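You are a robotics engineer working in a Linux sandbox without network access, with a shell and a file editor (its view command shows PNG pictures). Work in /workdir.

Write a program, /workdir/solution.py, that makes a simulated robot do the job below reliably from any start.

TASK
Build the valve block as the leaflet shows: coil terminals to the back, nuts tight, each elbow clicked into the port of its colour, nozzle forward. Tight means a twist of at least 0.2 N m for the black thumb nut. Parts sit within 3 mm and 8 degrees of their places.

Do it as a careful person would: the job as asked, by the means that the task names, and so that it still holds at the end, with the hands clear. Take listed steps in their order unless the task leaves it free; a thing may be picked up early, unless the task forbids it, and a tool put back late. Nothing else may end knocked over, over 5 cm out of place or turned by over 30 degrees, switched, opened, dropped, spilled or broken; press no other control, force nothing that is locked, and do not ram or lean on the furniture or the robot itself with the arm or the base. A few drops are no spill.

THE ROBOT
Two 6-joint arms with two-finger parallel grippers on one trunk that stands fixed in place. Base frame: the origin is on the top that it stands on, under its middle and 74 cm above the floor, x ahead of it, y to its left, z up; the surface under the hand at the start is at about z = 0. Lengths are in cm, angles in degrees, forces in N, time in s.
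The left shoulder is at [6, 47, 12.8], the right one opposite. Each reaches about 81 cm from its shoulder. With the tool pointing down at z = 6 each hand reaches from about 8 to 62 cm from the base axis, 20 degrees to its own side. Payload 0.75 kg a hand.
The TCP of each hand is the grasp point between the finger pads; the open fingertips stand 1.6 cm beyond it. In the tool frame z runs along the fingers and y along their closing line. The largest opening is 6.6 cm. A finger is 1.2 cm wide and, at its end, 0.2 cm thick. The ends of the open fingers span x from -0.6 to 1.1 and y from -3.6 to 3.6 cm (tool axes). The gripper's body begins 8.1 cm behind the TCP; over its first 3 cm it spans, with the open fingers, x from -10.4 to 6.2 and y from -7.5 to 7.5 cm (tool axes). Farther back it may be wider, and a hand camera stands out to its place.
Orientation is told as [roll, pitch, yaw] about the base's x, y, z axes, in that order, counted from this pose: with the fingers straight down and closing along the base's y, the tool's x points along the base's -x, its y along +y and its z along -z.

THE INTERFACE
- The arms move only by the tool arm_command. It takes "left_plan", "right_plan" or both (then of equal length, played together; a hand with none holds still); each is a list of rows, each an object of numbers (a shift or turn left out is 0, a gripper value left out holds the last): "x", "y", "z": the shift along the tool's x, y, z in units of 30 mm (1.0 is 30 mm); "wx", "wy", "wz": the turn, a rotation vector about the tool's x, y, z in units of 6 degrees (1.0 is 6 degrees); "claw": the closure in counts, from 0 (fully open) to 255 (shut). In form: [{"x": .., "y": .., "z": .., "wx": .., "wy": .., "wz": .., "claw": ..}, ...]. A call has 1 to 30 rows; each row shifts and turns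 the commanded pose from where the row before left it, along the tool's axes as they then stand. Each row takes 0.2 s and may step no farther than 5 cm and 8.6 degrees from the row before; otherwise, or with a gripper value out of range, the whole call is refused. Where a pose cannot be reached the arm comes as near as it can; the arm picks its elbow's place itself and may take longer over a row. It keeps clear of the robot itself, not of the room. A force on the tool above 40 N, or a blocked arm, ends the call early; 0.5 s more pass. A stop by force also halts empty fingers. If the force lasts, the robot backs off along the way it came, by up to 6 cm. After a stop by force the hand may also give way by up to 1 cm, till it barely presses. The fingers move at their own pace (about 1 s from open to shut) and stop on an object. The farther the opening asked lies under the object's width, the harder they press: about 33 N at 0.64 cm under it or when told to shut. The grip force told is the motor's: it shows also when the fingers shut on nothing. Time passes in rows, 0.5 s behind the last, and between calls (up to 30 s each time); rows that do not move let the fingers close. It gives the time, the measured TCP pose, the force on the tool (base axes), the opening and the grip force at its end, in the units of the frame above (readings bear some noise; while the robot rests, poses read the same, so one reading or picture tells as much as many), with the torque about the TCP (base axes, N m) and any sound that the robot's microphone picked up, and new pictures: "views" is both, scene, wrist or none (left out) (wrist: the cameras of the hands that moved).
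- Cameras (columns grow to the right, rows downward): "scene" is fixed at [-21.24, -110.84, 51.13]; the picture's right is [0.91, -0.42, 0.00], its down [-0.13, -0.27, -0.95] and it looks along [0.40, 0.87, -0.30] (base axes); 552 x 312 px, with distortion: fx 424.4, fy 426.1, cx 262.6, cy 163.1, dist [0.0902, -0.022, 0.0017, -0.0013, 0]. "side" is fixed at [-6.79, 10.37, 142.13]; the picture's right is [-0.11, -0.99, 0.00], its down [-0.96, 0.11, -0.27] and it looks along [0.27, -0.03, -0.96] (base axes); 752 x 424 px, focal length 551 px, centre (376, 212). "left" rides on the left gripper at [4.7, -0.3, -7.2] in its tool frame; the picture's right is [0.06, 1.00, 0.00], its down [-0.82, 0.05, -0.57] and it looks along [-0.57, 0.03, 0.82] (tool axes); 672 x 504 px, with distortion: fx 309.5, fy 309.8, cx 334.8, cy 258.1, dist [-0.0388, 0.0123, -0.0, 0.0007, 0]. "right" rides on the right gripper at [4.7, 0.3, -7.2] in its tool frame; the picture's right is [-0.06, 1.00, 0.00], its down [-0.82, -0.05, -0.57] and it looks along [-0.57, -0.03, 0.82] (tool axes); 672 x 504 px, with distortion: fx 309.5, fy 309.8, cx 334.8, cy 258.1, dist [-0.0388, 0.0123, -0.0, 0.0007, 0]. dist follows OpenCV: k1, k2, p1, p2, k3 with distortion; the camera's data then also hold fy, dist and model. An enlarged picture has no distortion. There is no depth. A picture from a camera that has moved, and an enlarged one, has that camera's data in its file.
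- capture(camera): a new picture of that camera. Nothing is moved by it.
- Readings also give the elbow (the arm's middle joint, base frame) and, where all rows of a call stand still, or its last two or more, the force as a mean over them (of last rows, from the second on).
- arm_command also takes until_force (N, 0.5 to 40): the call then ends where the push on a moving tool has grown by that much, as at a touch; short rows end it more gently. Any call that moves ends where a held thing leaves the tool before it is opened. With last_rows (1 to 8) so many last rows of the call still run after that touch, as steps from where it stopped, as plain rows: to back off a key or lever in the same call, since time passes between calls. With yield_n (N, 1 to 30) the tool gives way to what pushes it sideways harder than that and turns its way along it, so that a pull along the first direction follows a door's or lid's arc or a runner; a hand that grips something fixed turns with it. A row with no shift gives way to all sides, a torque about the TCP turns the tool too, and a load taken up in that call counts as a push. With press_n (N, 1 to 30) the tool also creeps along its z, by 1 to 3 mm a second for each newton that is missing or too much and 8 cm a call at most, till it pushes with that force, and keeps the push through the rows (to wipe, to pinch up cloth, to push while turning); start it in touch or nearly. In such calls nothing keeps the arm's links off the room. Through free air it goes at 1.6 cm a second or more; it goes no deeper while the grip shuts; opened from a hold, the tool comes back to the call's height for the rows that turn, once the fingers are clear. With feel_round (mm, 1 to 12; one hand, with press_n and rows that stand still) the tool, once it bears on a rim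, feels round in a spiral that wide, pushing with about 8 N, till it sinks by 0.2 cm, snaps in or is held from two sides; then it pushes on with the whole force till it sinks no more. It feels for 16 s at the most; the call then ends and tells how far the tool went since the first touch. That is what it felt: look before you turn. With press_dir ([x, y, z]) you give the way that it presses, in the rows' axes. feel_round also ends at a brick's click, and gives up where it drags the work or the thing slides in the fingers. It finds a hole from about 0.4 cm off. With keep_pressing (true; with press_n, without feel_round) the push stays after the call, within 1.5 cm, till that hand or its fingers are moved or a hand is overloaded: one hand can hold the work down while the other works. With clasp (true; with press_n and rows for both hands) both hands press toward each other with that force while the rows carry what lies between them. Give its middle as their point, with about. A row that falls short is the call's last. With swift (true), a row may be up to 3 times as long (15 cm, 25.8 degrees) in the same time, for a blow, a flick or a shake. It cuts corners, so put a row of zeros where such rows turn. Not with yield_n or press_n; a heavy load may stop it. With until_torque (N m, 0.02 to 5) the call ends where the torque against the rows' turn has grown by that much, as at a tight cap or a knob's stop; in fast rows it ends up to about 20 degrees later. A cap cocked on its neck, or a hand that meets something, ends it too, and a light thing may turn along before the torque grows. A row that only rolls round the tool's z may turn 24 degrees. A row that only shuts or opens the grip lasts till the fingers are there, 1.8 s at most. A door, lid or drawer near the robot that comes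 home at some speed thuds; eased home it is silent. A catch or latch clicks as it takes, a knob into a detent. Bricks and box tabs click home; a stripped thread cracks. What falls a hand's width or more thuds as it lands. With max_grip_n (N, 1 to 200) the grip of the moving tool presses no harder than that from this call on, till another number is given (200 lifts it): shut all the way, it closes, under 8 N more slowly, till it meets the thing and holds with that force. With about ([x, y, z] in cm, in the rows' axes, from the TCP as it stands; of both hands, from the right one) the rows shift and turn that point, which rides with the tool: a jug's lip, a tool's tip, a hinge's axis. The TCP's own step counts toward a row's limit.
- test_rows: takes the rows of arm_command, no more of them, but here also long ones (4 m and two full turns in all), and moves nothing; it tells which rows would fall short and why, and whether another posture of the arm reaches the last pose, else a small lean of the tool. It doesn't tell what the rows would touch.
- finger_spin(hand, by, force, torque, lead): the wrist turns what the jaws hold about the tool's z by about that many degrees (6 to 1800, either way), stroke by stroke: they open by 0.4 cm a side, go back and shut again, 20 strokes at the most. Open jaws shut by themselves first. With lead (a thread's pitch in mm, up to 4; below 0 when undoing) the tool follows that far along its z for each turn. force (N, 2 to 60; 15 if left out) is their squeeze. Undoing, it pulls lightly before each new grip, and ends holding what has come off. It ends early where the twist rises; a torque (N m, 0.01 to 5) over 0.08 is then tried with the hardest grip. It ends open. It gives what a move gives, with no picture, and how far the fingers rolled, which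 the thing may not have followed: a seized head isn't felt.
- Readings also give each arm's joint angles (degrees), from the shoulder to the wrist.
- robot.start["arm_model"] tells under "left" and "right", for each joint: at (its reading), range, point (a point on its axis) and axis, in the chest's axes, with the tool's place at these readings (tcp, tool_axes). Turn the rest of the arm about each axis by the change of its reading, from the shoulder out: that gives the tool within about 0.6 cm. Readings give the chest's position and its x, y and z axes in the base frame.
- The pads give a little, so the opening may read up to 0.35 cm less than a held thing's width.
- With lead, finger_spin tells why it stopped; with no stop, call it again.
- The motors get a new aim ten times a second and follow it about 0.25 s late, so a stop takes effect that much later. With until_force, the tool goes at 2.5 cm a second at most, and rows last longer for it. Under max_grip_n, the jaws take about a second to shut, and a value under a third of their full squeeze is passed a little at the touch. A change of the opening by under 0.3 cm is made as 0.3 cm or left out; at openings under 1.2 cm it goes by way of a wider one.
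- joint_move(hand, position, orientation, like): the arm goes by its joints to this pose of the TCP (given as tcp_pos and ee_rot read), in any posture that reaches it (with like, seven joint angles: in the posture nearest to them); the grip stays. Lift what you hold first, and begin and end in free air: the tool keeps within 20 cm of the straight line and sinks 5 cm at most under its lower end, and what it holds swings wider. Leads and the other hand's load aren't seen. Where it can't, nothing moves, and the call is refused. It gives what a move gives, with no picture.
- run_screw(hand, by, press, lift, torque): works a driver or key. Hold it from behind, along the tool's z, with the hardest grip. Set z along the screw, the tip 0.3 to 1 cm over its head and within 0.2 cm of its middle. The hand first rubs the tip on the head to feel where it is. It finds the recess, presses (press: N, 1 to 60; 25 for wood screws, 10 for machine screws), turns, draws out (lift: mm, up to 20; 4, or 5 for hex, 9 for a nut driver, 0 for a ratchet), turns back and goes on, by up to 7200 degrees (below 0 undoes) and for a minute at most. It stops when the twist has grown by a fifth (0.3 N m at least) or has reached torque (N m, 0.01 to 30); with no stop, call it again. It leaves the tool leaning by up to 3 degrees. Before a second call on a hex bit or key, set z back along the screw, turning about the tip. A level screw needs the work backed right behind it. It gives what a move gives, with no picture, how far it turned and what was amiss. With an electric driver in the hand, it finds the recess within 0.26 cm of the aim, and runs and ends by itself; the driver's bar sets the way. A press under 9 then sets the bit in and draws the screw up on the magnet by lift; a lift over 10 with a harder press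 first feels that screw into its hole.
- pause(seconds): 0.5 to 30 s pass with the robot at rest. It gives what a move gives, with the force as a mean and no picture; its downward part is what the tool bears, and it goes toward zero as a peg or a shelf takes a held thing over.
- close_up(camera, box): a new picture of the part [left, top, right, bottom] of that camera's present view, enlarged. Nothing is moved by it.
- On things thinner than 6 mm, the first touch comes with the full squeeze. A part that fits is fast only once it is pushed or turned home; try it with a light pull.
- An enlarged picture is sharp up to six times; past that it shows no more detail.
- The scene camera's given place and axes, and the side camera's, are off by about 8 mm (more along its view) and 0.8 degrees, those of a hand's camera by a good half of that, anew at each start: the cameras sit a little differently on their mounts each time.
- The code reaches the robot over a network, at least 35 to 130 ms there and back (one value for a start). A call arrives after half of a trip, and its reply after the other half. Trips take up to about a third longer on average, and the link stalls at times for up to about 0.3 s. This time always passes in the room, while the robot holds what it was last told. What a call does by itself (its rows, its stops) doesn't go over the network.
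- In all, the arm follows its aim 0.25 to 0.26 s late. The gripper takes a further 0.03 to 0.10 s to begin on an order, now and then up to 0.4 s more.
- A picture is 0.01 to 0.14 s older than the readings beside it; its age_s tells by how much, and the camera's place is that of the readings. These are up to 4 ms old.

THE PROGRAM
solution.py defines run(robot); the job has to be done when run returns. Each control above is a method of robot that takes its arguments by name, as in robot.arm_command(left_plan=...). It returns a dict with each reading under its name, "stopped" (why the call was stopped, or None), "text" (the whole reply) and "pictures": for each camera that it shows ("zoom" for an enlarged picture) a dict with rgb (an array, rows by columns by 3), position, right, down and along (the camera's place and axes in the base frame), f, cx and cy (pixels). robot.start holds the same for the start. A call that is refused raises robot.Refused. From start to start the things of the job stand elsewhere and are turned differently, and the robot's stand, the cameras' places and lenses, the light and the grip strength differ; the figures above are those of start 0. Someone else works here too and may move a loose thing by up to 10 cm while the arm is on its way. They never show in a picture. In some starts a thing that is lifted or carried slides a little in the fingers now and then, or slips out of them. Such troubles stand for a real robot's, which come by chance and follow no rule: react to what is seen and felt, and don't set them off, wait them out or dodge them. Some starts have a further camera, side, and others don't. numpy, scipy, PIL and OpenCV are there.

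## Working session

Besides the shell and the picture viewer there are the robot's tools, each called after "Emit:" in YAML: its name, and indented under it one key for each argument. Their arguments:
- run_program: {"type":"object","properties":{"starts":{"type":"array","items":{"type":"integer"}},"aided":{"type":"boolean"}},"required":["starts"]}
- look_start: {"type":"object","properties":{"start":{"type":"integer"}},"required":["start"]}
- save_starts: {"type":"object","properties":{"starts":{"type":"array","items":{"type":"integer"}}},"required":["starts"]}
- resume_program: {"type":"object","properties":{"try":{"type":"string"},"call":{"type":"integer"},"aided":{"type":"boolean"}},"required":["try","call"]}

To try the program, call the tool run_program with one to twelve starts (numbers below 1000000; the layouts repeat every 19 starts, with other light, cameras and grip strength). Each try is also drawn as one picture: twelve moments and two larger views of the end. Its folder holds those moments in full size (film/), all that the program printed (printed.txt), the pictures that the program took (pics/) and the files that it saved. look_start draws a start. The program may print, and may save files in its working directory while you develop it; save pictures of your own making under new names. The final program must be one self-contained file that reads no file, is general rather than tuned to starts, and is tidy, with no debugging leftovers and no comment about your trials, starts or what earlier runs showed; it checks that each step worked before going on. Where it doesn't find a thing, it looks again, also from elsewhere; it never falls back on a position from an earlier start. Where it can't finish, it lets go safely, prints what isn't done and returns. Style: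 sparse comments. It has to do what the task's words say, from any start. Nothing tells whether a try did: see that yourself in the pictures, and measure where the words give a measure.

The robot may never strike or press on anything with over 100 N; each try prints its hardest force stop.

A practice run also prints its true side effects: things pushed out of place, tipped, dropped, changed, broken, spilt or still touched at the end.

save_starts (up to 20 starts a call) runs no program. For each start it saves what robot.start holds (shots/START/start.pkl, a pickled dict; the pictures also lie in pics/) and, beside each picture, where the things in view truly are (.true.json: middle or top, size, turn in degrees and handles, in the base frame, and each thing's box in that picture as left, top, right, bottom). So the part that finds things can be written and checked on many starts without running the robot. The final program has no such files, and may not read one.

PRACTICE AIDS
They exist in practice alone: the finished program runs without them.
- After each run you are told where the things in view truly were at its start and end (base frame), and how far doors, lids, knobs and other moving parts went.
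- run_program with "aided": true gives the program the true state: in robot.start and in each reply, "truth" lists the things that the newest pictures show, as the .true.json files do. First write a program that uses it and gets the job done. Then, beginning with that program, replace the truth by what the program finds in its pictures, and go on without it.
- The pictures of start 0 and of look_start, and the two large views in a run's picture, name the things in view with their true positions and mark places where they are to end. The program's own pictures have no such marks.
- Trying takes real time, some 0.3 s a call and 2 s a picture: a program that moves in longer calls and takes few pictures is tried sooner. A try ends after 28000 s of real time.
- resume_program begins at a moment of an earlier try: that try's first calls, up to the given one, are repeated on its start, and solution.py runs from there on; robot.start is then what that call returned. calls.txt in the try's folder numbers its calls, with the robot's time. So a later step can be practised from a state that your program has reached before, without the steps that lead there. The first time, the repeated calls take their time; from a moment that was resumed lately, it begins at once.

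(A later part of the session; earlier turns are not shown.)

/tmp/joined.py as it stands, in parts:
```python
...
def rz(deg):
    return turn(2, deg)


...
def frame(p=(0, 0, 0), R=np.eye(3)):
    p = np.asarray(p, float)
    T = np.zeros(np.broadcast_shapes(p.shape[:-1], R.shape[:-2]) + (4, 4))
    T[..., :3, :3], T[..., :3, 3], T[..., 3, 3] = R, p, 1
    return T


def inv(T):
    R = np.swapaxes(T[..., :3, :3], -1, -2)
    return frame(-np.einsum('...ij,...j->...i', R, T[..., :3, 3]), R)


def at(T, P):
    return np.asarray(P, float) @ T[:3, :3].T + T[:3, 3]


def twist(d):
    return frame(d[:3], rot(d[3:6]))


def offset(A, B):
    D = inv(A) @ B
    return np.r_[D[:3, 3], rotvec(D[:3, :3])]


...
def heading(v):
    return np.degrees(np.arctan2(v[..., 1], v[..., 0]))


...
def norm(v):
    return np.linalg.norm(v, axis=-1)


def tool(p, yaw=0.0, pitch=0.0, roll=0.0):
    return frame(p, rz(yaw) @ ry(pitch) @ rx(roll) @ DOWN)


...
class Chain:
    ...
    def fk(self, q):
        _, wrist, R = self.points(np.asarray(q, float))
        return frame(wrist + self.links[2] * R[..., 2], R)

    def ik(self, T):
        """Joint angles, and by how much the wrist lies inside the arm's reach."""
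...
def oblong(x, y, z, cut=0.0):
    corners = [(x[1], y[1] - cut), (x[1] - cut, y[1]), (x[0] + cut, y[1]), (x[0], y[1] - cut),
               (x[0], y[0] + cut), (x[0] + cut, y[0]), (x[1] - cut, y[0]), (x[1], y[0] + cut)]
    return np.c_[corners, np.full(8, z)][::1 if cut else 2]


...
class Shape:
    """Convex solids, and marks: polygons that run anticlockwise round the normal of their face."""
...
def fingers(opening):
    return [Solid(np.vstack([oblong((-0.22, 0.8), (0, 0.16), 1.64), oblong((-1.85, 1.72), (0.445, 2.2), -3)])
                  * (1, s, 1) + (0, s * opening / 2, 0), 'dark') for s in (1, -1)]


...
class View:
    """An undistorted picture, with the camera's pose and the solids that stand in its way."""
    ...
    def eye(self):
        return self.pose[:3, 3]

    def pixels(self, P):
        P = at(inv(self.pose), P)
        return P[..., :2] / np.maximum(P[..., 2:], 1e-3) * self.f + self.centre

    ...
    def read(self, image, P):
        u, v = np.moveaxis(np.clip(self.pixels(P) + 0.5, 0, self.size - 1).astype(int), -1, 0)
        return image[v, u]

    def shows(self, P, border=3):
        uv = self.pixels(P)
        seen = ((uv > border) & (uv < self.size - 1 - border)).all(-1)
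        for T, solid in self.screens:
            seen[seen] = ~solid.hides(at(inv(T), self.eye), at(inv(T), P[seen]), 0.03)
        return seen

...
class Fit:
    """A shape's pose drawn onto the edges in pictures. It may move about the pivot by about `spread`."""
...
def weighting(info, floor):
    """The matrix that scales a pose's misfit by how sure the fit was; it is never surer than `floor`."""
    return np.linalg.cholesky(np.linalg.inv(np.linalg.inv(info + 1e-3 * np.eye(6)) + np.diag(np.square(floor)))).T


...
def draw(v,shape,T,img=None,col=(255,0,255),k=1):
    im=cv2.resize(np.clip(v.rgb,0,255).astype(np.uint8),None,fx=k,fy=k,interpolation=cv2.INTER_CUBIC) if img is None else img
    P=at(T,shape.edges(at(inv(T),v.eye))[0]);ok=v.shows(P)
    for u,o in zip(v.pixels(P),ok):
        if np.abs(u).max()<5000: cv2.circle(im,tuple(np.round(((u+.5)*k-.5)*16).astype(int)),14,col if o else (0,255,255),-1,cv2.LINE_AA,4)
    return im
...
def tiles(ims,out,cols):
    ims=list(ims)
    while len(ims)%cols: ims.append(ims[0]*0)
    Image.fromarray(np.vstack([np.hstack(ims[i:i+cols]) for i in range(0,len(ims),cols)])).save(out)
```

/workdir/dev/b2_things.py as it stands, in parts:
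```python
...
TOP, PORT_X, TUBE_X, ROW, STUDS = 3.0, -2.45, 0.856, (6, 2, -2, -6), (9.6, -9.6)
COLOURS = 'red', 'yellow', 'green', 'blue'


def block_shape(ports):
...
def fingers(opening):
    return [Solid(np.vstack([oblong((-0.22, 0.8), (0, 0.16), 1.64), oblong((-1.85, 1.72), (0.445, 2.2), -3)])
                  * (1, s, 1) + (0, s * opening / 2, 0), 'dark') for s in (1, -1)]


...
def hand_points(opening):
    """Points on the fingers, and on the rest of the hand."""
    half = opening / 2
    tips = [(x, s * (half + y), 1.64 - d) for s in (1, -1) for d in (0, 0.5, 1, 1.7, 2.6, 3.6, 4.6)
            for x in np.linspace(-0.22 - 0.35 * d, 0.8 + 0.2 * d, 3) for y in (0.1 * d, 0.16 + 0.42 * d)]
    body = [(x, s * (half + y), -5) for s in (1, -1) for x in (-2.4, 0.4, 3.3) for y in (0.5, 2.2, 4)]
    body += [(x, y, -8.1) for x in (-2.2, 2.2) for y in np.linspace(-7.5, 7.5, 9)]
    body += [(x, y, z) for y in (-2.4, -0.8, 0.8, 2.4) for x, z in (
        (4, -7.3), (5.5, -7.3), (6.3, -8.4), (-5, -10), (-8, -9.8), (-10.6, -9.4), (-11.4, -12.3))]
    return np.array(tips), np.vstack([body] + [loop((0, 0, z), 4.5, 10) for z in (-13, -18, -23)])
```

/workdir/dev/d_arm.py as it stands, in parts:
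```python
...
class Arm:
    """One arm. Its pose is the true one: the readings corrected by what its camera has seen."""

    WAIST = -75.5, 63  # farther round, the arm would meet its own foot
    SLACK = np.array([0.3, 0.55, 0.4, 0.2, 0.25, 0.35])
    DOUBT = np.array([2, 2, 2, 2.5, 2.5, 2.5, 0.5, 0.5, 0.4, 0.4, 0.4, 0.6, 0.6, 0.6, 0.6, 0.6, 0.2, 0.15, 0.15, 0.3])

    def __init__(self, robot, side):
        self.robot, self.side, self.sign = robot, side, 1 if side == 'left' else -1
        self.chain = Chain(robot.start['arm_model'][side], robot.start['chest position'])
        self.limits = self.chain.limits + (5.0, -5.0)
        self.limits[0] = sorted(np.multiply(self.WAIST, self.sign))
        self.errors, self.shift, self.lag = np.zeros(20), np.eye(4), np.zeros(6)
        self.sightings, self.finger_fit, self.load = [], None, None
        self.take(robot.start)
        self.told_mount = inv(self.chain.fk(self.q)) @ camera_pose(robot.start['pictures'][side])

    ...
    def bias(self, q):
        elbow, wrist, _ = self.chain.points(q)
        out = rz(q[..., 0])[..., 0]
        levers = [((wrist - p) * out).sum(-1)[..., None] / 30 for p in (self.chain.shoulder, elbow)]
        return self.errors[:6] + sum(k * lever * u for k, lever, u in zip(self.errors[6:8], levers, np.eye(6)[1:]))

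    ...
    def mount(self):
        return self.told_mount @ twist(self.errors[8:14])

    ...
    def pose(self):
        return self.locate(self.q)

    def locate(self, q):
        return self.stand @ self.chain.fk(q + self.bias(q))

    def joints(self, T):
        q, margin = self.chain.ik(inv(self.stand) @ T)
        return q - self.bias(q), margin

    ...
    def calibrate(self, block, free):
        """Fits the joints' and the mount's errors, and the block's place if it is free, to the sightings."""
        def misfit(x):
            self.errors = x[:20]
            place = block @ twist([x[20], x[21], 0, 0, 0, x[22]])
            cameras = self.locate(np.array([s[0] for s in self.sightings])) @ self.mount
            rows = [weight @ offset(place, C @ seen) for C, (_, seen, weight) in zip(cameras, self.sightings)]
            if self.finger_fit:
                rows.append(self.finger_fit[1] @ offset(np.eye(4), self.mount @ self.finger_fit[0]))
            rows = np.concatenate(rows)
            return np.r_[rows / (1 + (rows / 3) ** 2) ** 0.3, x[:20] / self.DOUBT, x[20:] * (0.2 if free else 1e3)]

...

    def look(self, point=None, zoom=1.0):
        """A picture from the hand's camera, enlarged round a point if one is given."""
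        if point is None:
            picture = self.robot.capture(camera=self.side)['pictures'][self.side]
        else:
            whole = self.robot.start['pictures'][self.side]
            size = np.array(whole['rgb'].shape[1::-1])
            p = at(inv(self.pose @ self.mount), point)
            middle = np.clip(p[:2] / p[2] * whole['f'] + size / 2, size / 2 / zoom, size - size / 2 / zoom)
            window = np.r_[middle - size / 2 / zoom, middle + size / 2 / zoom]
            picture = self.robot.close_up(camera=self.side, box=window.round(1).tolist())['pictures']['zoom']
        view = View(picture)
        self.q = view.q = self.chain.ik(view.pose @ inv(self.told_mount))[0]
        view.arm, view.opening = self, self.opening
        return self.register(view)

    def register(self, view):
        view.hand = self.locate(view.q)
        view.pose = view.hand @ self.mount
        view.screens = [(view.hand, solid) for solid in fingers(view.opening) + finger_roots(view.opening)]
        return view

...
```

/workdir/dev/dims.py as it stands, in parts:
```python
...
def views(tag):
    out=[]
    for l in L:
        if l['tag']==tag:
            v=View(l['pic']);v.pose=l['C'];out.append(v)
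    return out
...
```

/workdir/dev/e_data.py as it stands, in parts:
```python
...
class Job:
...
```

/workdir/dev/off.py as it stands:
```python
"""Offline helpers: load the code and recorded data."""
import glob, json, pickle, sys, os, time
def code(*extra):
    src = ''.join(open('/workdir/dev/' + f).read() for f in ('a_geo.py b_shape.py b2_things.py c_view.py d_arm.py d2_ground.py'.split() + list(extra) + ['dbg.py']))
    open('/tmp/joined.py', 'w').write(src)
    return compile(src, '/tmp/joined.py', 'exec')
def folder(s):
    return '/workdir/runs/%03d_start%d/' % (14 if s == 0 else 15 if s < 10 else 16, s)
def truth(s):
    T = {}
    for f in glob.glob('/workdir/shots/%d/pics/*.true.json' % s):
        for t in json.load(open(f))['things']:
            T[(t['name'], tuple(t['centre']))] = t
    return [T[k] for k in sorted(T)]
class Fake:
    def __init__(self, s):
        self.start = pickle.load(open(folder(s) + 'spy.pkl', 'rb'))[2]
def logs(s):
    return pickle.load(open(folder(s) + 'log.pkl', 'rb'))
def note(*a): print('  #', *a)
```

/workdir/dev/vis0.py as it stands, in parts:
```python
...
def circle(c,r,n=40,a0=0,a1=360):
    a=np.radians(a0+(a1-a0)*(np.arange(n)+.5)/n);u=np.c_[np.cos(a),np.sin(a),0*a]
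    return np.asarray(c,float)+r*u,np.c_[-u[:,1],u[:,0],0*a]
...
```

```bash
cd /workdir/dev; python3 - <<'E'
import re
s=open('d_arm.py').read()
s=s.replace("DOUBT = np.array([2, 2, 2, 2.5, 2.5, 2.5, 0.5, 0.5, 0.4, 0.4, 0.4, 0.6, 0.6, 0.6, 0.6, 0.6, 0.2, 0.15, 0.15, 0.3])",
"DOUBT = np.array([1, 0.4, 0.4, 2.5, 2.5, 2.5, 0.2, 0.2, 0.35, 0.35, 0.5, 0.5, 0.5, 0.5, 1.5, 0.4, 0.2, 0.1, 0.1, 0.2])")
s=s.replace('''        def misfit(x):
            self.errors = x[:20]
''','''        home = self.chain.ik(tool(self.chain.shoulder + (35, 0, -5)))[0]  # here the tip is where it is read

        def misfit(x):
            self.errors = x[:20]
''')
s=s.replace('''            return np.r_[rows / (1 + (rows / 3) ** 2) ** 0.3, x[:20] / self.DOUBT, x[20:] * (0.2 if free else 1e3)]''',
'''            return np.r_[rows / (1 + (rows / 3) ** 2) ** 0.3, x[:20] / self.DOUBT, x[20:] * (0.2 if free else 1e3),
                         (self.locate(home) - self.chain.fk(home))[:3, 3] / 0.3]''')
open('d_arm.py','w').write(s)
E
cat > t4.py <<'E'
from off import *
exec(code('e_data.py'))
D=pickle.load(open('sight.pkl','rb'))
BL={2:(26.4,-10),8:(26.4,-5),11:(31.4,0),18:(21.4,0)}
M=[];ims=[]
for s in range(19):
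    rb=Fake(s);job=Job(rb);b=BL.get(s) or D[s]['block'];B=frame((b[0],b[1],0));L=logs(s)
    for a in job.arms:
        a.sightings=D[s]['sight'][a.side];B=a.calibrate(B,a.sign>0)
        row=[]
        for l in L:
            if l['tag']=='fingers' and l['side']==a.side:
                v=View(l['pic']);v.q,v.opening,v.arm=l['q'],l['opening'],a;a.register(v);v.screens=[]
                sh=Shape(fingers(v.opening),step=.08)
                f=Fit([v],sh,v.hand,[.4,.4,.5,.5,.5,.5],.6)
                row+=[*f.moved,f.score]
                if s in(3,8): ims.append(draw(v,sh,f.pose))
        M.append(np.r_[row,a.errors[8:14]])
        if a.sign>0: print(s,B[:2,3]-b[:2],heading(B[:,0]).round(2),np.array(rb.start['chest axes'])[0],rb.start['chest position'])
M=np.array(M)
for k in(0,1): print(M[k::2].mean(0),M[k::2].std(0),sep='\n')
print((M[:,:6]-M[:,7:13]).mean(0),(M[:,:6]-M[:,7:13]).std(0))
tiles([i[::2,::2] if 0 else i for i in ims[:4]],'/tmp/a.png',2)
E
time python3 t4.py
```

```text
0 [-0.385 -0.128] -0.21 [ 1. -0.  0.] [-0.01, -0.0, 12.8]
1 [-0.228 -0.113] 0.05 [ 1. -0.  0.] [0.02, -0.01, 12.81]
2 [-0.322 -0.044] 0.34 [1. 0. 0.] [-0.01, 0.03, 12.79]
3 [-0.37  -0.118] -0.0 [ 1. -0.  0.] [0.01, -0.0, 12.79]
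4 [-0.514  0.005] 0.1 [ 1. -0.  0.] [0.0, 0.01, 12.79]
5 [-0.301 -0.304] 0.26 [1. 0. 0.] [0.01, 0.02, 12.81]
6 [-0.381 -0.08 ] 0.16 [ 1. -0.  0.] [0.0, -0.01, 12.78]
7 [-0.487 -0.014] 0.03 [ 1. -0.  0.] [0.01, -0.01, 12.81]
8 [-0.223 -0.181] 0.44 [ 1. -0.  0.] [-0.0, -0.01, 12.79]
9 [-0.428 -0.015] 0.39 [1. 0. 0.] [0.01, 0.03, 12.79]
10 [-0.301  0.149] 0.16 [ 1. -0.  0.] [0.0, 0.0, 12.8]
11 [-0.505  0.163] -0.12 [1. 0. 0.] [0.01, 0.0, 12.8]
12 [-0.381 -0.101] -0.04 [ 1. -0.  0.] [-0.0, 0.01, 12.8]
13 [-0.341 -0.138] -0.03 [ 1. -0.  0.] [-0.01, -0.02, 12.81]
14 [-0.24  -0.033] 0.14 [ 1. -0.  0.] [-0.01, 0.02, 12.8]
15 [-0.078  0.201] 0.24 [ 1. -0.  0.] [0.0, -0.0, 12.8]
16 [-0.419 -0.11 ] -0.01 [ 1. -0.  0.] [0.0, -0.01, 12.8]
17 [-0.534  0.147] 0.01 [1. 0. 0.] [-0.01, -0.0, 12.8]
18 [-0.32  -0.195] -0.09 [ 1. -0.  0.] [0.0, -0.01, 12.8]
[-0.027 -0.038  0.101 -0.189  0.075 -0.057  0.7   -0.026 -0.04   0.16  -0.291  0.004 -0.172  0.667 -0.01   0.111  0.161 -0.003  0.026 -0.003]
[0.075 0.097 0.041 0.097 0.058 0.203 0.019 0.075 0.097 0.055 0.092 0.06  0.186 0.016 0.271 0.245 0.388 0.16  0.199 0.129]
[-0.007  0.012  0.104  0.186  0.023  0.148  0.715 -0.005  0.01   0.163  0.315 -0.038  0.297  0.669 -0.02  -0.004  0.031  0.06  -0.046 -0.031]
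[0.033 0.03  0.039 0.129 0.077 0.301 0.024 0.034 0.031 0.084 0.092 0.09  0.293 0.042 0.268 0.266 0.582 0.147 0.185 0.134]
[-0.001  0.002 -0.059 -0.013  0.066 -0.017] [0.004 0.003 0.067 0.128 0.034 0.144]
real	0m28.125s
user	0m27.537s
sys	0m0.533s
```

View /tmp/a.png

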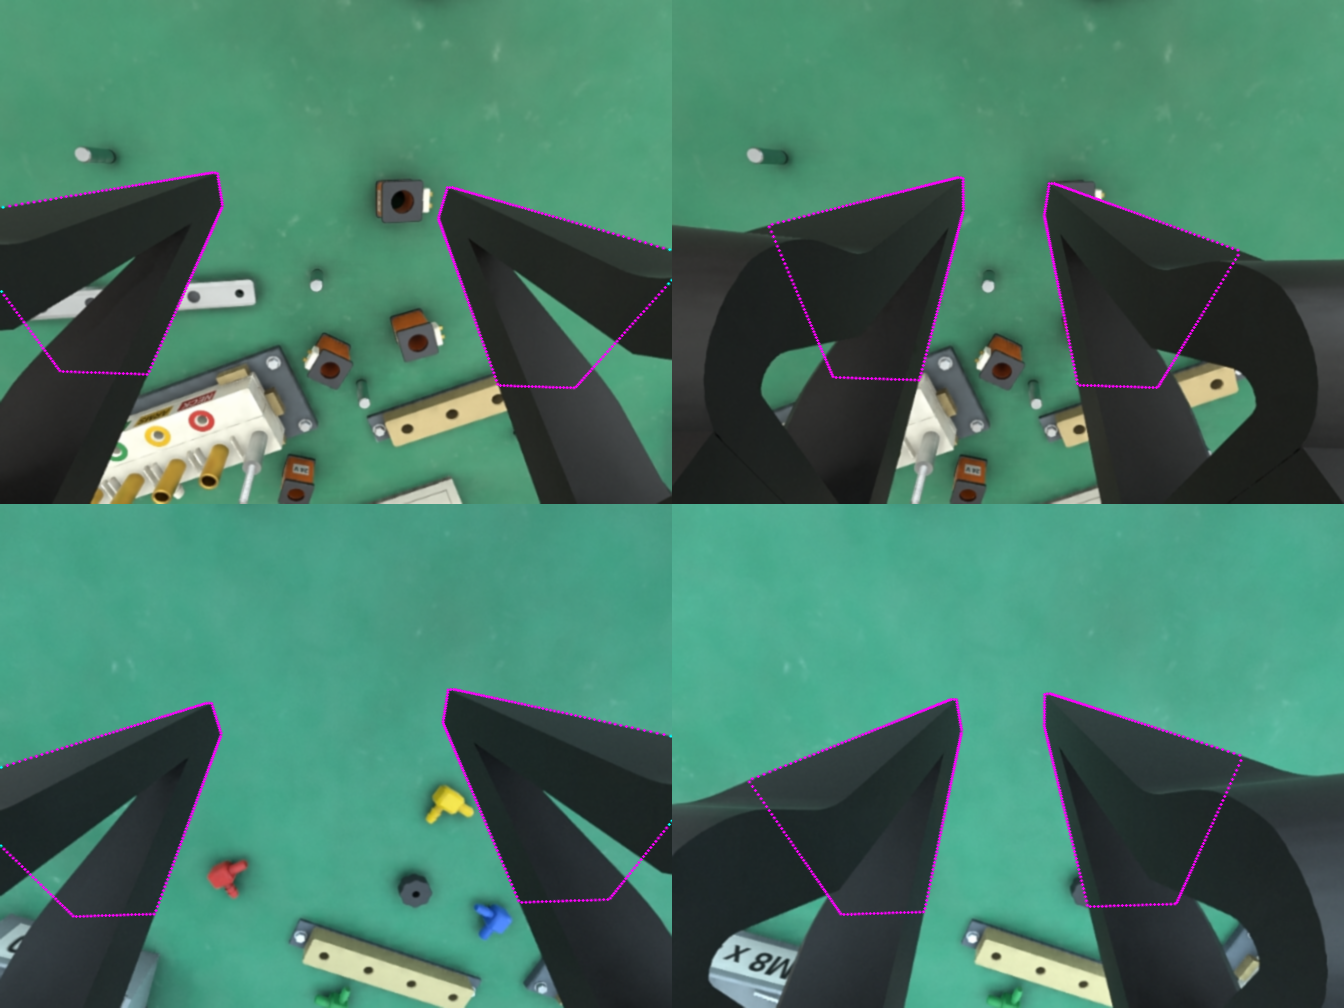

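```bash
cd /workdir/dev; python3 - <<'E'
s=open('b2_things.py').read()
s=s.replace("oblong((-0.22, 0.8), (0, 0.16), 1.64), oblong((-1.85, 1.72), (0.445, 2.2), -3)","oblong((-0.24, 0.78), (0, 0.16), TIP), oblong((-1.87, 1.7), (0.445, 2.2), -2.9)")
s=s.replace("1.64 - d)","TIP - d)")
s=s.replace("COLOURS = 'red', 'yellow', 'green', 'blue'\n","COLOURS = 'red', 'yellow', 'green', 'blue'\nTIP, WIDE = 1.74, 6.62  # the fingertips' place along the tool, and their widest opening\n")
open('b2_things.py','w').write(s)
s=open('d_arm.py').read()
s=s.replace('''    def look(self, point''','''    def sight_fingers(self, views):
        for view in views:
            view.pose, view.screens = self.mount, []
        fit = Fit(views, Shape(fingers(views[0].opening)), np.eye(4), [0.4] * 6, 0.6)
        if fit.score > 0.5:
            self.finger_fit = inv(self.mount) @ fit.pose, weighting(fit.info / 8, [0.03, 0.03, 0.06, 0.5, 0.5, 0.5])
        for view in views:
            self.register(view)

    def look(self, point''').replace('6.62','WIDE')
open('d_arm.py','w').write(s)
E
cat > t5.py <<'E'
from off import *
exec(code('e_data.py'))
D=pickle.load(open('sight.pkl','rb'))
BL={2:(26.4,-10),8:(26.4,-5),11:(31.4,0),18:(21.4,0)}
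out={}
for s in range(19):
    rb=Fake(s);job=Job(rb);b=BL.get(s) or D[s]['block'];B=frame((b[0],b[1],0));L=logs(s)
    for a in job.arms:
        V=[]
        for l in L:
            if l['tag']=='survey' and l['side']==a.side:
                v=View(l['pic']);v.q,v.opening,v.arm=l['q'],l['opening'],a;V.append(a.register(v))
        a.sight_fingers(V[:3]);assert a.finger_fit
        a.sightings=D[s]['sight'][a.side];B=a.calibrate(B,a.sign>0)
    out[s]=dict(block=B,errors={a.side:a.errors for a in job.arms})
    print(s,B[:2,3]-b[:2],[offset(np.eye(4),a.mount@a.finger_fit[0])[:3] for a in job.arms])
pickle.dump(out,open('cal.pkl','wb'))
E
python3 t5.py; cat >> off.py <<'E'
def world(G, s, tags=('survey', 'cal', 'fingers')):
    C = pickle.load(open('/workdir/dev/cal.pkl', 'rb'))[s]
    job = G['Job'](Fake(s)); job.block = C['block']; job.ports = G['COLOURS']; arms = {a.side: a for a in job.arms}; job.views = []
    for a in job.arms: a.errors = C['errors'][a.side]
    for l in logs(s):
        if l['tag'] in tags:
            v = G['View'](l['pic']); v.q, v.opening, v.arm, v.tag = l['q'], l['opening'], arms[l['side']], l['tag']; job.views.append(v.arm.register(v))
    return job
E
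cat > t6.py <<'E'
from off import *
exec(code('e_data.py'))
ims=[]
for s in map(int,sys.argv[1:]):
    job=world(globals(),s,('survey',))
    X,Y=np.meshgrid(np.arange(80,-15,-.2),np.arange(65,-65,-.2),indexing='ij');P=np.dstack([X,Y,0*X])
    best=np.zeros(X.shape);im=np.zeros(X.shape+(3,),np.uint8)
    for v in job.views:
        ok=v.shows(P);r=P-v.eye;w=ok*(-r[...,2]/norm(r));m=w>best;best[m]=w[m];im[m]=v.read(v.raw,P)[m]
    for t in truth(s): cv2.circle(im,(int((65-t['centre'][1])*5),int((80-t['centre'][0]+.35)*5)),2,(255,0,255),-1)
    ims.append(im)
tiles(ims,'/tmp/a.png',2)
E
python3 t6.py 0 5 17 18
```

```text
0 [-0.348 -0.169] [array([ 0.025, -0.071, -0.067]), array([ 0.028,  0.014, -0.061])]
1 [-0.188 -0.025] [array([ 0.001, -0.066, -0.056]), array([ 0.035,  0.016, -0.097])]
2 [-0.265  0.065] [array([ 0.   , -0.044, -0.022]), array([ 0.012,  0.013, -0.106])]Traceback (most recent call last):
  File "/workdir/dev/t5.py", line 13, in <module>
    a.sight_fingers(V[:3]);assert a.finger_fit
                                  ^^^^^^^^^^^^
AssertionError
Traceback (most recent call last):
  File "/workdir/dev/t6.py", line 5, in <module>
    job=world(globals(),s,('survey',))
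  File "/workdir/dev/off.py", line 22, in world
    C = pickle.load(open('/workdir/dev/cal.pkl', 'rb'))[s]
                    ~~~~^^^^^^^^^^^^^^^^^^^^^^^^^^^^^^
FileNotFoundError: [Errno 2] No such file or directory: '/workdir/dev/cal.pkl'
```

View /tmp/a.png

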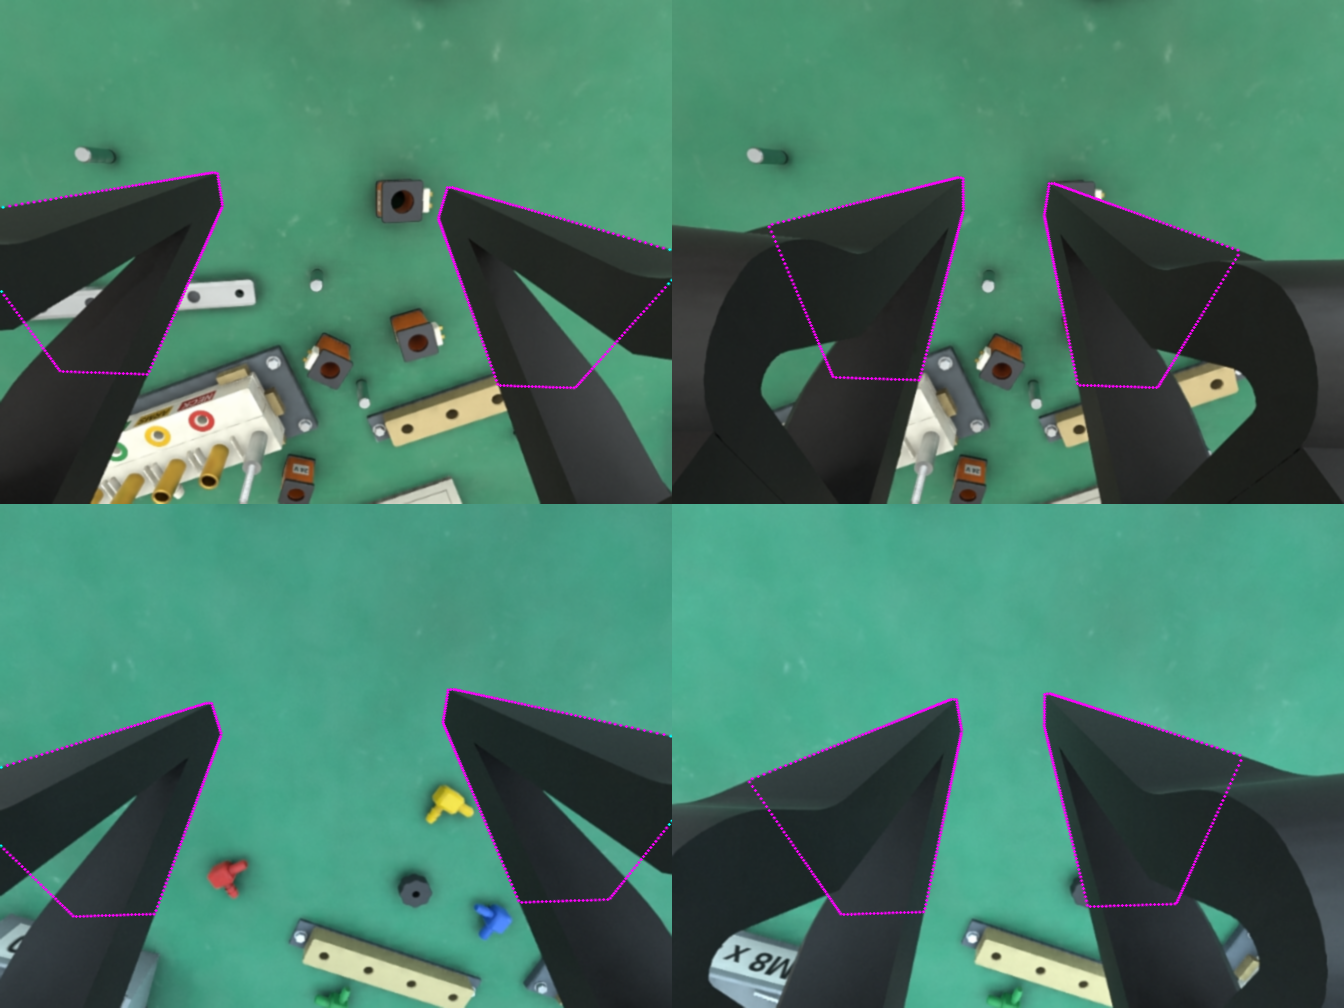

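```bash
cd /workdir/dev; python3 - <<'E'
s=open('t5.py').read()
s=s.replace('''        a.sight_fingers(V[:3]);assert a.finger_fit
        a.sightings=D[s]['sight'][a.side];B=a.calibrate(B,a.sign>0)''','''        a.sightings=D[s]['sight'][a.side];B=a.calibrate(B,a.sign>0)
        a.sight_fingers(V[:3]);a.pre=offset(np.eye(4),a.mount@a.finger_fit[0])[:3];B=a.calibrate(B,a.sign>0)''')
s=s.replace("[offset(np.eye(4),a.mount@a.finger_fit[0])[:3] for a in job.arms]","*[np.r_[a.pre,offset(np.eye(4),a.mount@a.finger_fit[0])[:3]].round(2) for a in job.arms]")
open('t5.py','w').write(s)
E
python3 t5.py && python3 t6.py 0 5 17 18
```

```text
0 [-0.357 -0.17 ] [ 0.06 -0.11 -0.17  0.02 -0.07 -0.07] [ 0.04  0.03 -0.1   0.03  0.01 -0.06]
1 [-0.191 -0.026] [-0.01 -0.13 -0.16  0.   -0.07 -0.06] [ 0.06  0.04 -0.2   0.03  0.02 -0.1 ]
2 [-0.266  0.065] [-0.02 -0.11 -0.14  0.   -0.04 -0.02] [ 0.02  0.04 -0.2   0.01  0.01 -0.11]
3 [-0.353 -0.109] [ 0.06 -0.13 -0.15  0.04 -0.08 -0.1 ] [ 0.03 -0.02 -0.23  0.01 -0.   -0.05]
4 [-0.457  0.027] [ 0.18 -0.08 -0.19  0.13 -0.03 -0.08] [ 0.05 -0.02 -0.23  0.02 -0.01 -0.07]
5 [-0.242 -0.198] [-0.01 -0.16 -0.22 -0.   -0.09 -0.07] [ 0.03 -0.   -0.14  0.01 -0.   -0.03]
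6 [-0.341 -0.078] [ 0.11 -0.14 -0.14  0.07 -0.07 -0.08] [ 0.04 -0.   -0.15  0.02  0.   -0.02]
7 [-0.429 -0.003] [ 0.17 -0.07 -0.18  0.13 -0.03 -0.08] [ 0.04 -0.02 -0.24  0.03 -0.01 -0.12]
8 [-0.147 -0.12 ] [ 0.05 -0.1  -0.2   0.02 -0.05 -0.04] [ 0.04  0.05 -0.25  0.02  0.02 -0.15]
9 [-0.375 -0.041] [ 0.15  0.05 -0.13  0.08  0.02 -0.02] [ 0.14 -0.02 -0.14  0.09 -0.01 -0.07]
10 [-0.283  0.088] [ 0.    0.08 -0.22  0.    0.03 -0.1 ] [ 0.07  0.04 -0.25  0.04  0.01 -0.16]
11 [-0.493  0.003] [ 0.16  0.13 -0.2   0.09  0.06 -0.09] [ 0.09 -0.01 -0.22  0.06 -0.01 -0.14]
12 [-0.352 -0.111] [ 0.04 -0.11 -0.28  0.02 -0.06 -0.17] [ 0.03  0.05 -0.22  0.02  0.02 -0.14]
13 [-0.326 -0.133] [-0.02 -0.11 -0.21 -0.01 -0.07 -0.1 ] [ 0.04  0.02 -0.2   0.02  0.01 -0.12]
14 [-0.209  0.022] [-0.03 -0.07 -0.22 -0.01 -0.03 -0.08] [ 0.05  0.05 -0.13  0.03  0.02 -0.05]
15 [-0.071  0.184] [-0.03  0.13 -0.19 -0.01  0.08 -0.1 ] [ 0.06  0.04 -0.21  0.02  0.02 -0.03]
16 [-0.394 -0.108] [ 0.2  -0.06 -0.19  0.17 -0.03 -0.12] [ 0.03  0.   -0.27  0.02  0.   -0.12]
17 [-0.529  0.063] [ 0.09  0.13 -0.28  0.06  0.07 -0.22] [ 0.1   0.04 -0.17  0.05  0.02 -0.04]
18 [-0.276 -0.141] [ 0.04 -0.08 -0.21  0.02 -0.03 -0.05] [ 0.08 -0.01 -0.15  0.03 -0.   -0.02]
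```

```bash
cd /workdir/dev; python3 - <<'E'
s=open('b2_things.py').read()
s=s.replace("oblong((-0.24, 0.78), (0, 0.16), TIP), oblong((-1.87, 1.7), (0.445, 2.2), -2.9)","oblong((-0.2, 0.82), (0, 0.16), TIP), oblong((-1.83, 1.74), (0.445, 2.2), -3.05)").replace("1.74, 6.62","1.6, 6.62")
open('b2_things.py','w').write(s)
s=open('d_arm.py').read()
s=s.replace("self.sightings, self.finger_fit, self.load = [], None, None\n","self.sightings, self.load, self.tip = [], None, np.eye(4)\n")
s=s.replace("return self.told_mount @ twist(self.errors[8:14])","return inv(self.tip) @ self.told_mount @ twist(self.errors[8:14])")
s=s.replace("return self.stand @ self.chain.fk(q + self.bias(q))","return self.stand @ self.chain.fk(q + self.bias(q)) @ self.tip")
s=s.replace("self.chain.ik(inv(self.stand) @ T)","self.chain.ik(inv(self.stand) @ T @ inv(self.tip))")
s=s.replace('''            if self.finger_fit:
                rows.append(self.finger_fit[1] @ offset(np.eye(4), self.mount @ self.finger_fit[0]))
            rows = np.concatenate(rows)
''','')
s=s.replace("rows = [weight @ offset(place, C @ seen) for C, (_, seen, weight) in zip(cameras, self.sightings)]","rows = np.ravel([w @ offset(place, C @ seen) for C, (_, seen, w) in zip(cameras, self.sightings)])")
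s=s.replace("self.finger_fit = inv(self.mount) @ fit.pose, weighting(fit.info / 8, [0.03, 0.03, 0.06, 0.5, 0.5, 0.5])","self.tip = self.tip @ frame(fit.pose[:3, 3])")
open('d_arm.py','w').write(s)
s=open('t5.py').read()
s=s.replace("a.pre=offset(np.eye(4),a.mount@a.finger_fit[0])[:3];B=a.calibrate(B,a.sign>0)","").replace("[np.r_[a.pre,offset(np.eye(4),a.mount@a.finger_fit[0])[:3]].round(2) for a in job.arms]","[a.tip[:3,3].round(2) for a in job.arms],end=' | '").replace("errors={a.side:a.errors","errors={a.side:(a.errors,a.tip)")
open('t5.py','w').write(s)
s=open('off.py').read()
s=s.replace("a.errors = C","a.errors, a.tip = C")
open('off.py','w').write(s)
E
python3 t5.py >/dev/null && python3 t6.py 0 5 17 18
```

```text
(no output)
```

View /tmp/a.png

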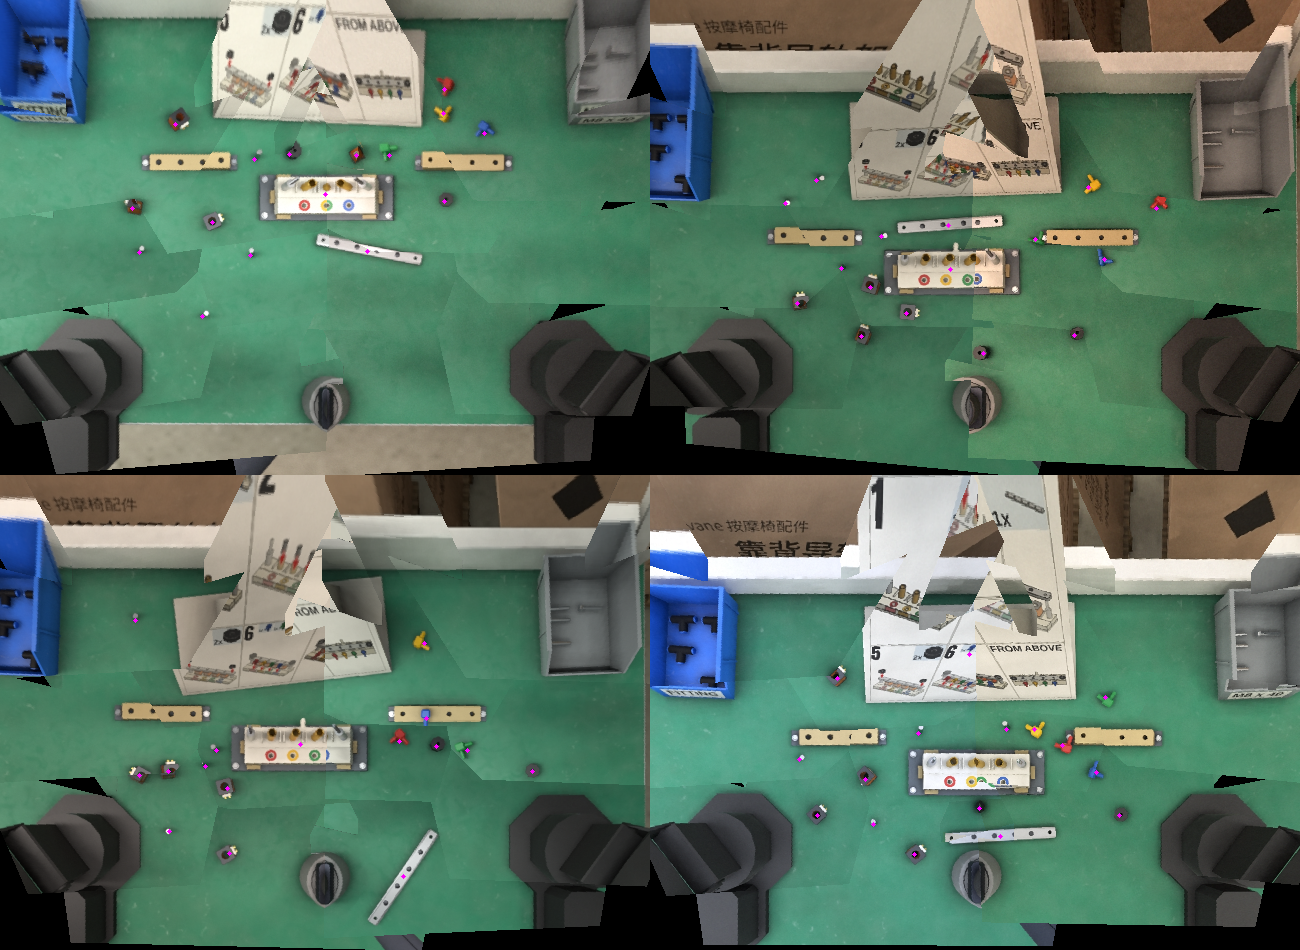

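```bash
cd /workdir/dev; cat > t7.py <<'E'
from off import *
exec(code('e_data.py'))
def mosaic(job,xs,ys,z,k,views=None):
    X,Y=np.meshgrid(np.arange(xs[1],xs[0],-1/k),np.arange(ys[1],ys[0],-1/k),indexing='ij');P=at(job.block,np.dstack([X,Y,0*X+z]))
    best=np.zeros(X.shape);im=np.zeros(X.shape+(3,),np.uint8)
    for v in views or job.views:
        ok=v.shows(P);r=P-v.eye;w=ok*(-r[...,2]/norm(r))**3/norm(r);m=w>best;best[m]=w[m]
        im[m]=cv2.remap(v.raw,v.pixels(P).astype(np.float32),None,cv2.INTER_CUBIC)[m]
    for x in range(int(np.ceil(xs[0])),int(xs[1])+1):
        for y in range(int(np.ceil(ys[0])),int(ys[1])+1):
            cv2.circle(im,(int((ys[1]-y)*k),int((xs[1]-x)*k)),2 if x%5==0 and y%5==0 else 0,(255,0,255),-1)
    return im
if __name__=='__main__':
    job=world(globals(),7)
    a=mosaic(job,(-7,8),(-16,16),.5,40);b=mosaic(job,(1,9),(-43,-11),1.9,40);c=mosaic(job,(1,9),(11,43),1.9,40)
    Image.fromarray(np.vstack([a,b,c])).save('/tmp/a.png')
E
python3 t7.py
```

```text
(no output)
```

View /tmp/a.png

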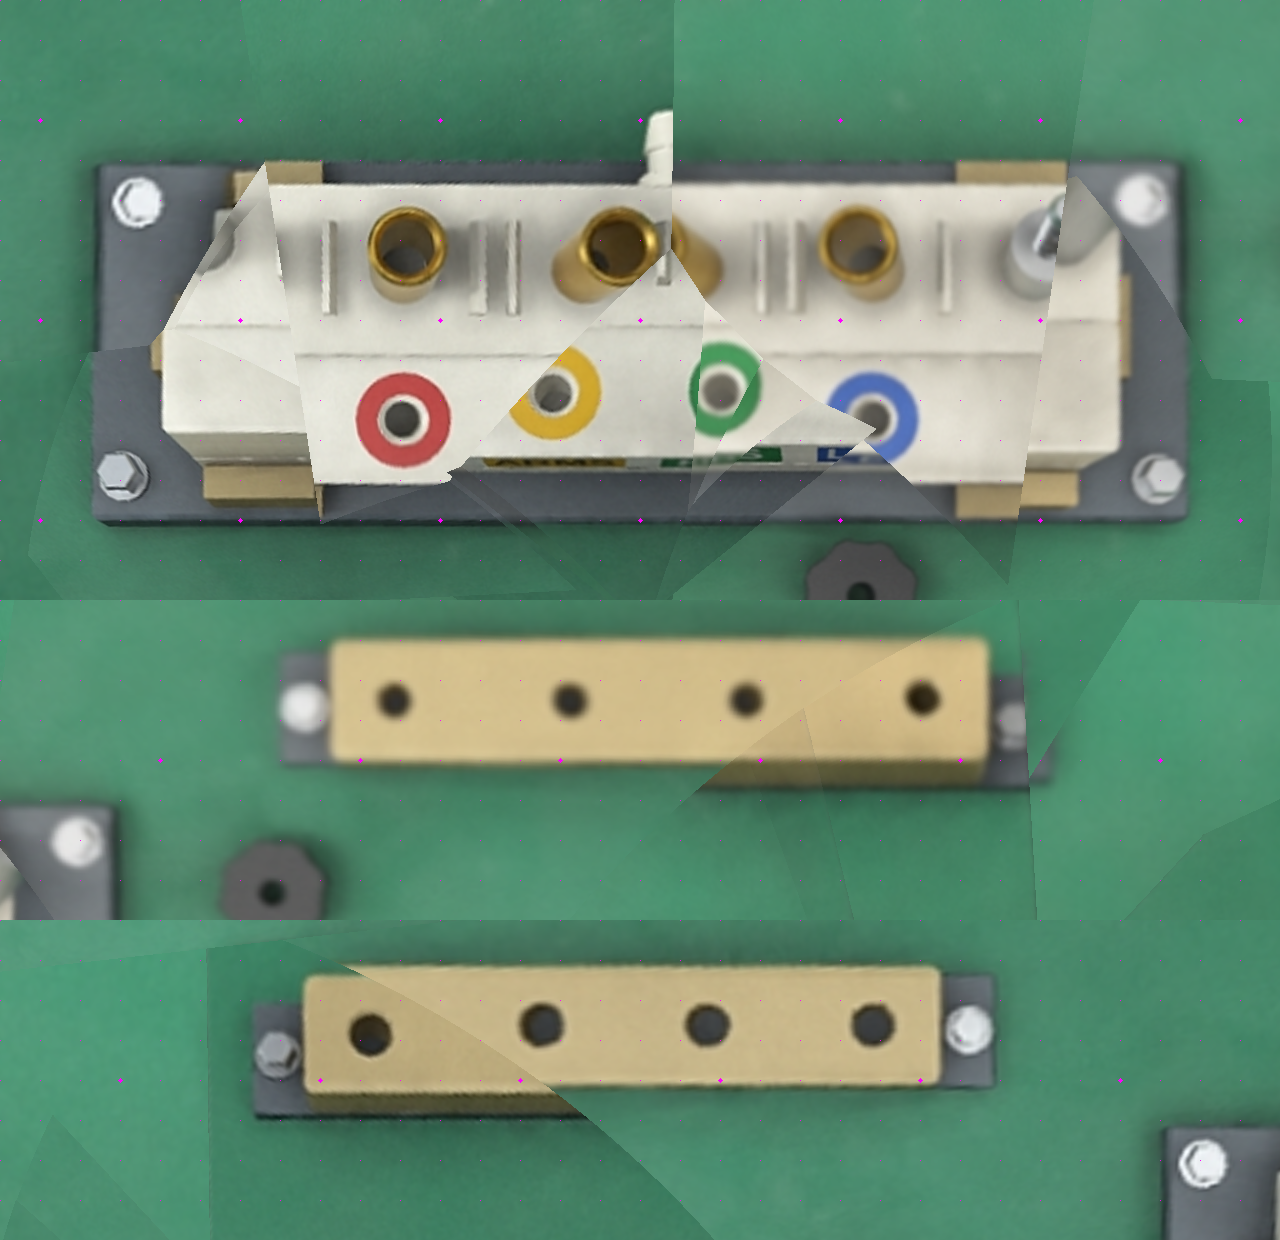

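```bash
cd /workdir/dev; cat > t8.py <<'E'
from t7 import *
job=world(globals(),13);B=job.block
t=[t for t in truth(13) if t['name']=='clamp bar'][0]
job.block=frame((t['centre'][0],t['centre'][1],0),rz(t['yaw']+90))
X=at(job.block,(0,0,.9));V=sorted([v for v in job.views if v.shows(at(job.block,[(0,9,.9),(0,-9,.9),(0,0,.9),(0,5,.9),(0,-5,.9)])).all()],key=lambda v:norm(v.eye-X))
a=mosaic(job,(-2,2),(-12.5,12.5),.9,50,V[:1])
L=pickle.load(open('../runs/007_start1/log.pkl','rb'));print([(i,l['tag'],l.get('z')) for i,l in enumerate(L)])
Image.fromarray(a).save('/tmp/a.png')
E
python3 t8.py; cat dims2.py | head -30; ls ../pics
```

```text
[(0, 'plunger', 5), (1, 'plunger', 5), (2, 'plunger', 5), (3, 'plunger', 5), (4, 'plunger', 5), (5, 'plunger', 5), (6, 'coil', 3), (7, 'coil', 3), (8, 'coil', 3), (9, 'coil', 3), (10, 'coil', 3), (11, 'coil', 3), (12, 'coil', 3), (13, 'coil', 3), (14, 'coil', 3), (15, 'coil', 3), (16, 'tube', 5), (17, 'tube', 5), (18, 'port', 5), (19, 'port', 5), (20, 'stud', 5), (21, 'stud', 5), (22, 'bar', 4), (23, 'bar', 4), (24, 'bar', 4), (25, 'bar', 4), (26, 'fing', 1), (27, 'fing', 2), (28, 'fing', 1), (29, 'fing', 2), (30, 'fing', 1), (31, 'fing', 2), (32, 'fing', 1), (33, 'fing', 2), (34, 'fing', 1), (35, 'fing', 2), (36, 'fing', 1), (37, 'fing', 2), (38, 'elbow', 4), (39, 'elbow', 4), (40, 'elbow', 4), (41, 'elbow', 4), (42, 'elbow', 4), (43, 'elbow', 4), (44, 'elbow', 4), (45, 'elbow', 4), (46, 'elbow', 4), (47, 'elbow', 4), (48, 'nut', 4), (49, 'nut', 4), (50, 'nut', 4), (51, 'nut', 4), (52, 'rack', 1.5), (53, 'rack', 1.5), (54, 'body', 1.5), (55, 'tip', 4), (56, 'body', 1.5), (57, 'tip', 4), (58, 'body', 1.5), (59, 'tip', 4)]
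import sys;sys.argv=['x']
exec(open('dims.py').read())
from scipy.ndimage import distance_transform_edt as edt, map_coordinates
V=views('elbow');mk,p=J['elbow'];p.update(nz=1.1,h=.8,hy=.8,sx=0)
def mk(p):
    N=frame((0,0,p['nz']),ry(-90));h=p['h'];k='yellow'
    return Shape([box((-h,h),(-p['hy'],p['hy']),(0,p['H']),k,p['cut'],p['bev']),lathe([(p['st'],-p['sl']),(p['sr'],-p['sl']+p['sc']),(p['sr'],0.1)],k,frame((p['sx'],0,0))),
      lathe([(p['nr'],.7),(p['nr'],2)],k,N),lathe([(p['b'],p['b0']),(p['b2'],p['b1'])],k,N),lathe([(p['b'],p['b1']),(p['nt'],p['nl'])],k,N)],step=.04)
C=[]
for v in V:
    g=cv2.resize(v.rgb[...,0]-v.rgb[...,2],None,fx=2,fy=2,interpolation=cv2.INTER_CUBIC);m=(g>55).astype(np.uint8)
    c=max(cv2.findContours(m,cv2.RETR_EXTERNAL,cv2.CHAIN_APPROX_NONE)[0],key=len)[::12,0];C.append((c+.5)/2-.5)
T0=frame([27.75,-18.7,.95],rot([-27.3,112.3,-111.5]));keys=[k for k in p if k!='h']
def resv(v,c,sh,T):
    e=at(inv(T),v.eye);polys=[v.pixels(at(T,s.outline(e))).astype(np.float32) for s in sh.solids]
    return np.array([max(cv2.pointPolygonTest(P,(float(u[0]),float(u[1])),True) for P in polys) for u in c])
x=np.r_[np.zeros(6*len(V)),[p[k] for k in keys]];n=6*len(V)
for it in range(8):
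    p.update(zip(keys,x[n:]));sh=mk(p);shs=[mk({**p,k:p[k]+.004*(1 if k!='bev' else -1)}) for k in keys];Js=[];rs=[]
    for i,(v,c) in enumerate(zip(V,C)):
        d=x[6*i:6*i+6];r=resv(v,c,sh,T0@twist(d));Jm=np.zeros((len(r),len(x)))
        for j in range(6): h=.004 if j<3 else .1;Jm[:,6*i+j]=(resv(v,c,sh,T0@twist(d+h*np.eye(6)[j]))-r)/h
        for j,k in enumerate(keys): Jm[:,n+j]=(resv(v,c,shs[j],T0@twist(d))-r)/(.004*(1 if k!='bev' else -1))
        Js.append(Jm);rs.append(r)
    Jm=np.vstack(Js);r=np.concatenate(rs);w=1/(1+(r/(8/(it+1)))**2)
    P=np.diag(np.r_[np.tile([0,0,0,4,4,4],len(V)),np.zeros(len(keys))]);x=x-np.linalg.solve(Jm.T@(Jm*w[:,None])+P+np.diag(np.r_[np.ones(n)*.1,np.ones(len(keys))*3000]),Jm.T@(w*r)+P@x)
    x[n+keys.index('bev')]=min(x[n+keys.index('bev')],x[n+keys.index('cut')]+.2)
print(np.median(np.abs(r)),{k:round(float(a),3) for k,a in zip(keys,x[n:])})
for i in range(len(V)): T=T0@twist(x[6*i:6*i+6]);print(T[:3,3],T[2,:3])
tiles([crop(v,draw(v,mk(p),T0@twist(x[6*i:6*i+6])),T0[:3,3],2.4,size=500) for i,v in enumerate(V[:6])],'/tmp/a.png',3)
```

View /tmp/a.png

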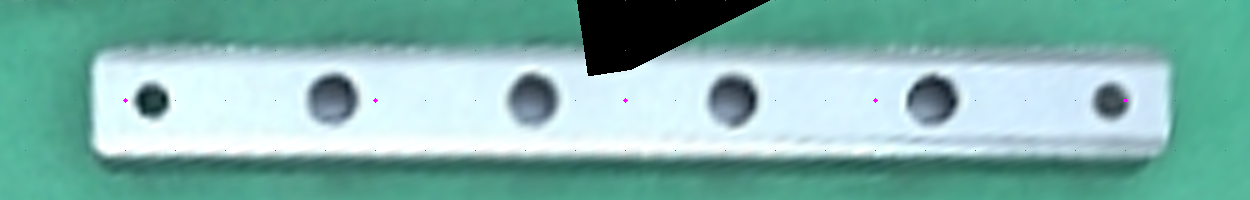

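```bash
cd /workdir/dev; python3 - <<'E'
import pickle,numpy as np,cv2
from PIL import Image
L=pickle.load(open('../runs/007_start1/log.pkl','rb'))
ims=[cv2.resize(L[i]['pic']['rgb'],(432,324),interpolation=cv2.INTER_AREA)[::-1,::-1] for i in (0,3,7,22,23,25,48,49,51)]
Image.fromarray(np.vstack([np.hstack(ims[i:i+3]) for i in (0,3,6)])).save('/tmp/a.png')
E
```

```text
(no output)
```

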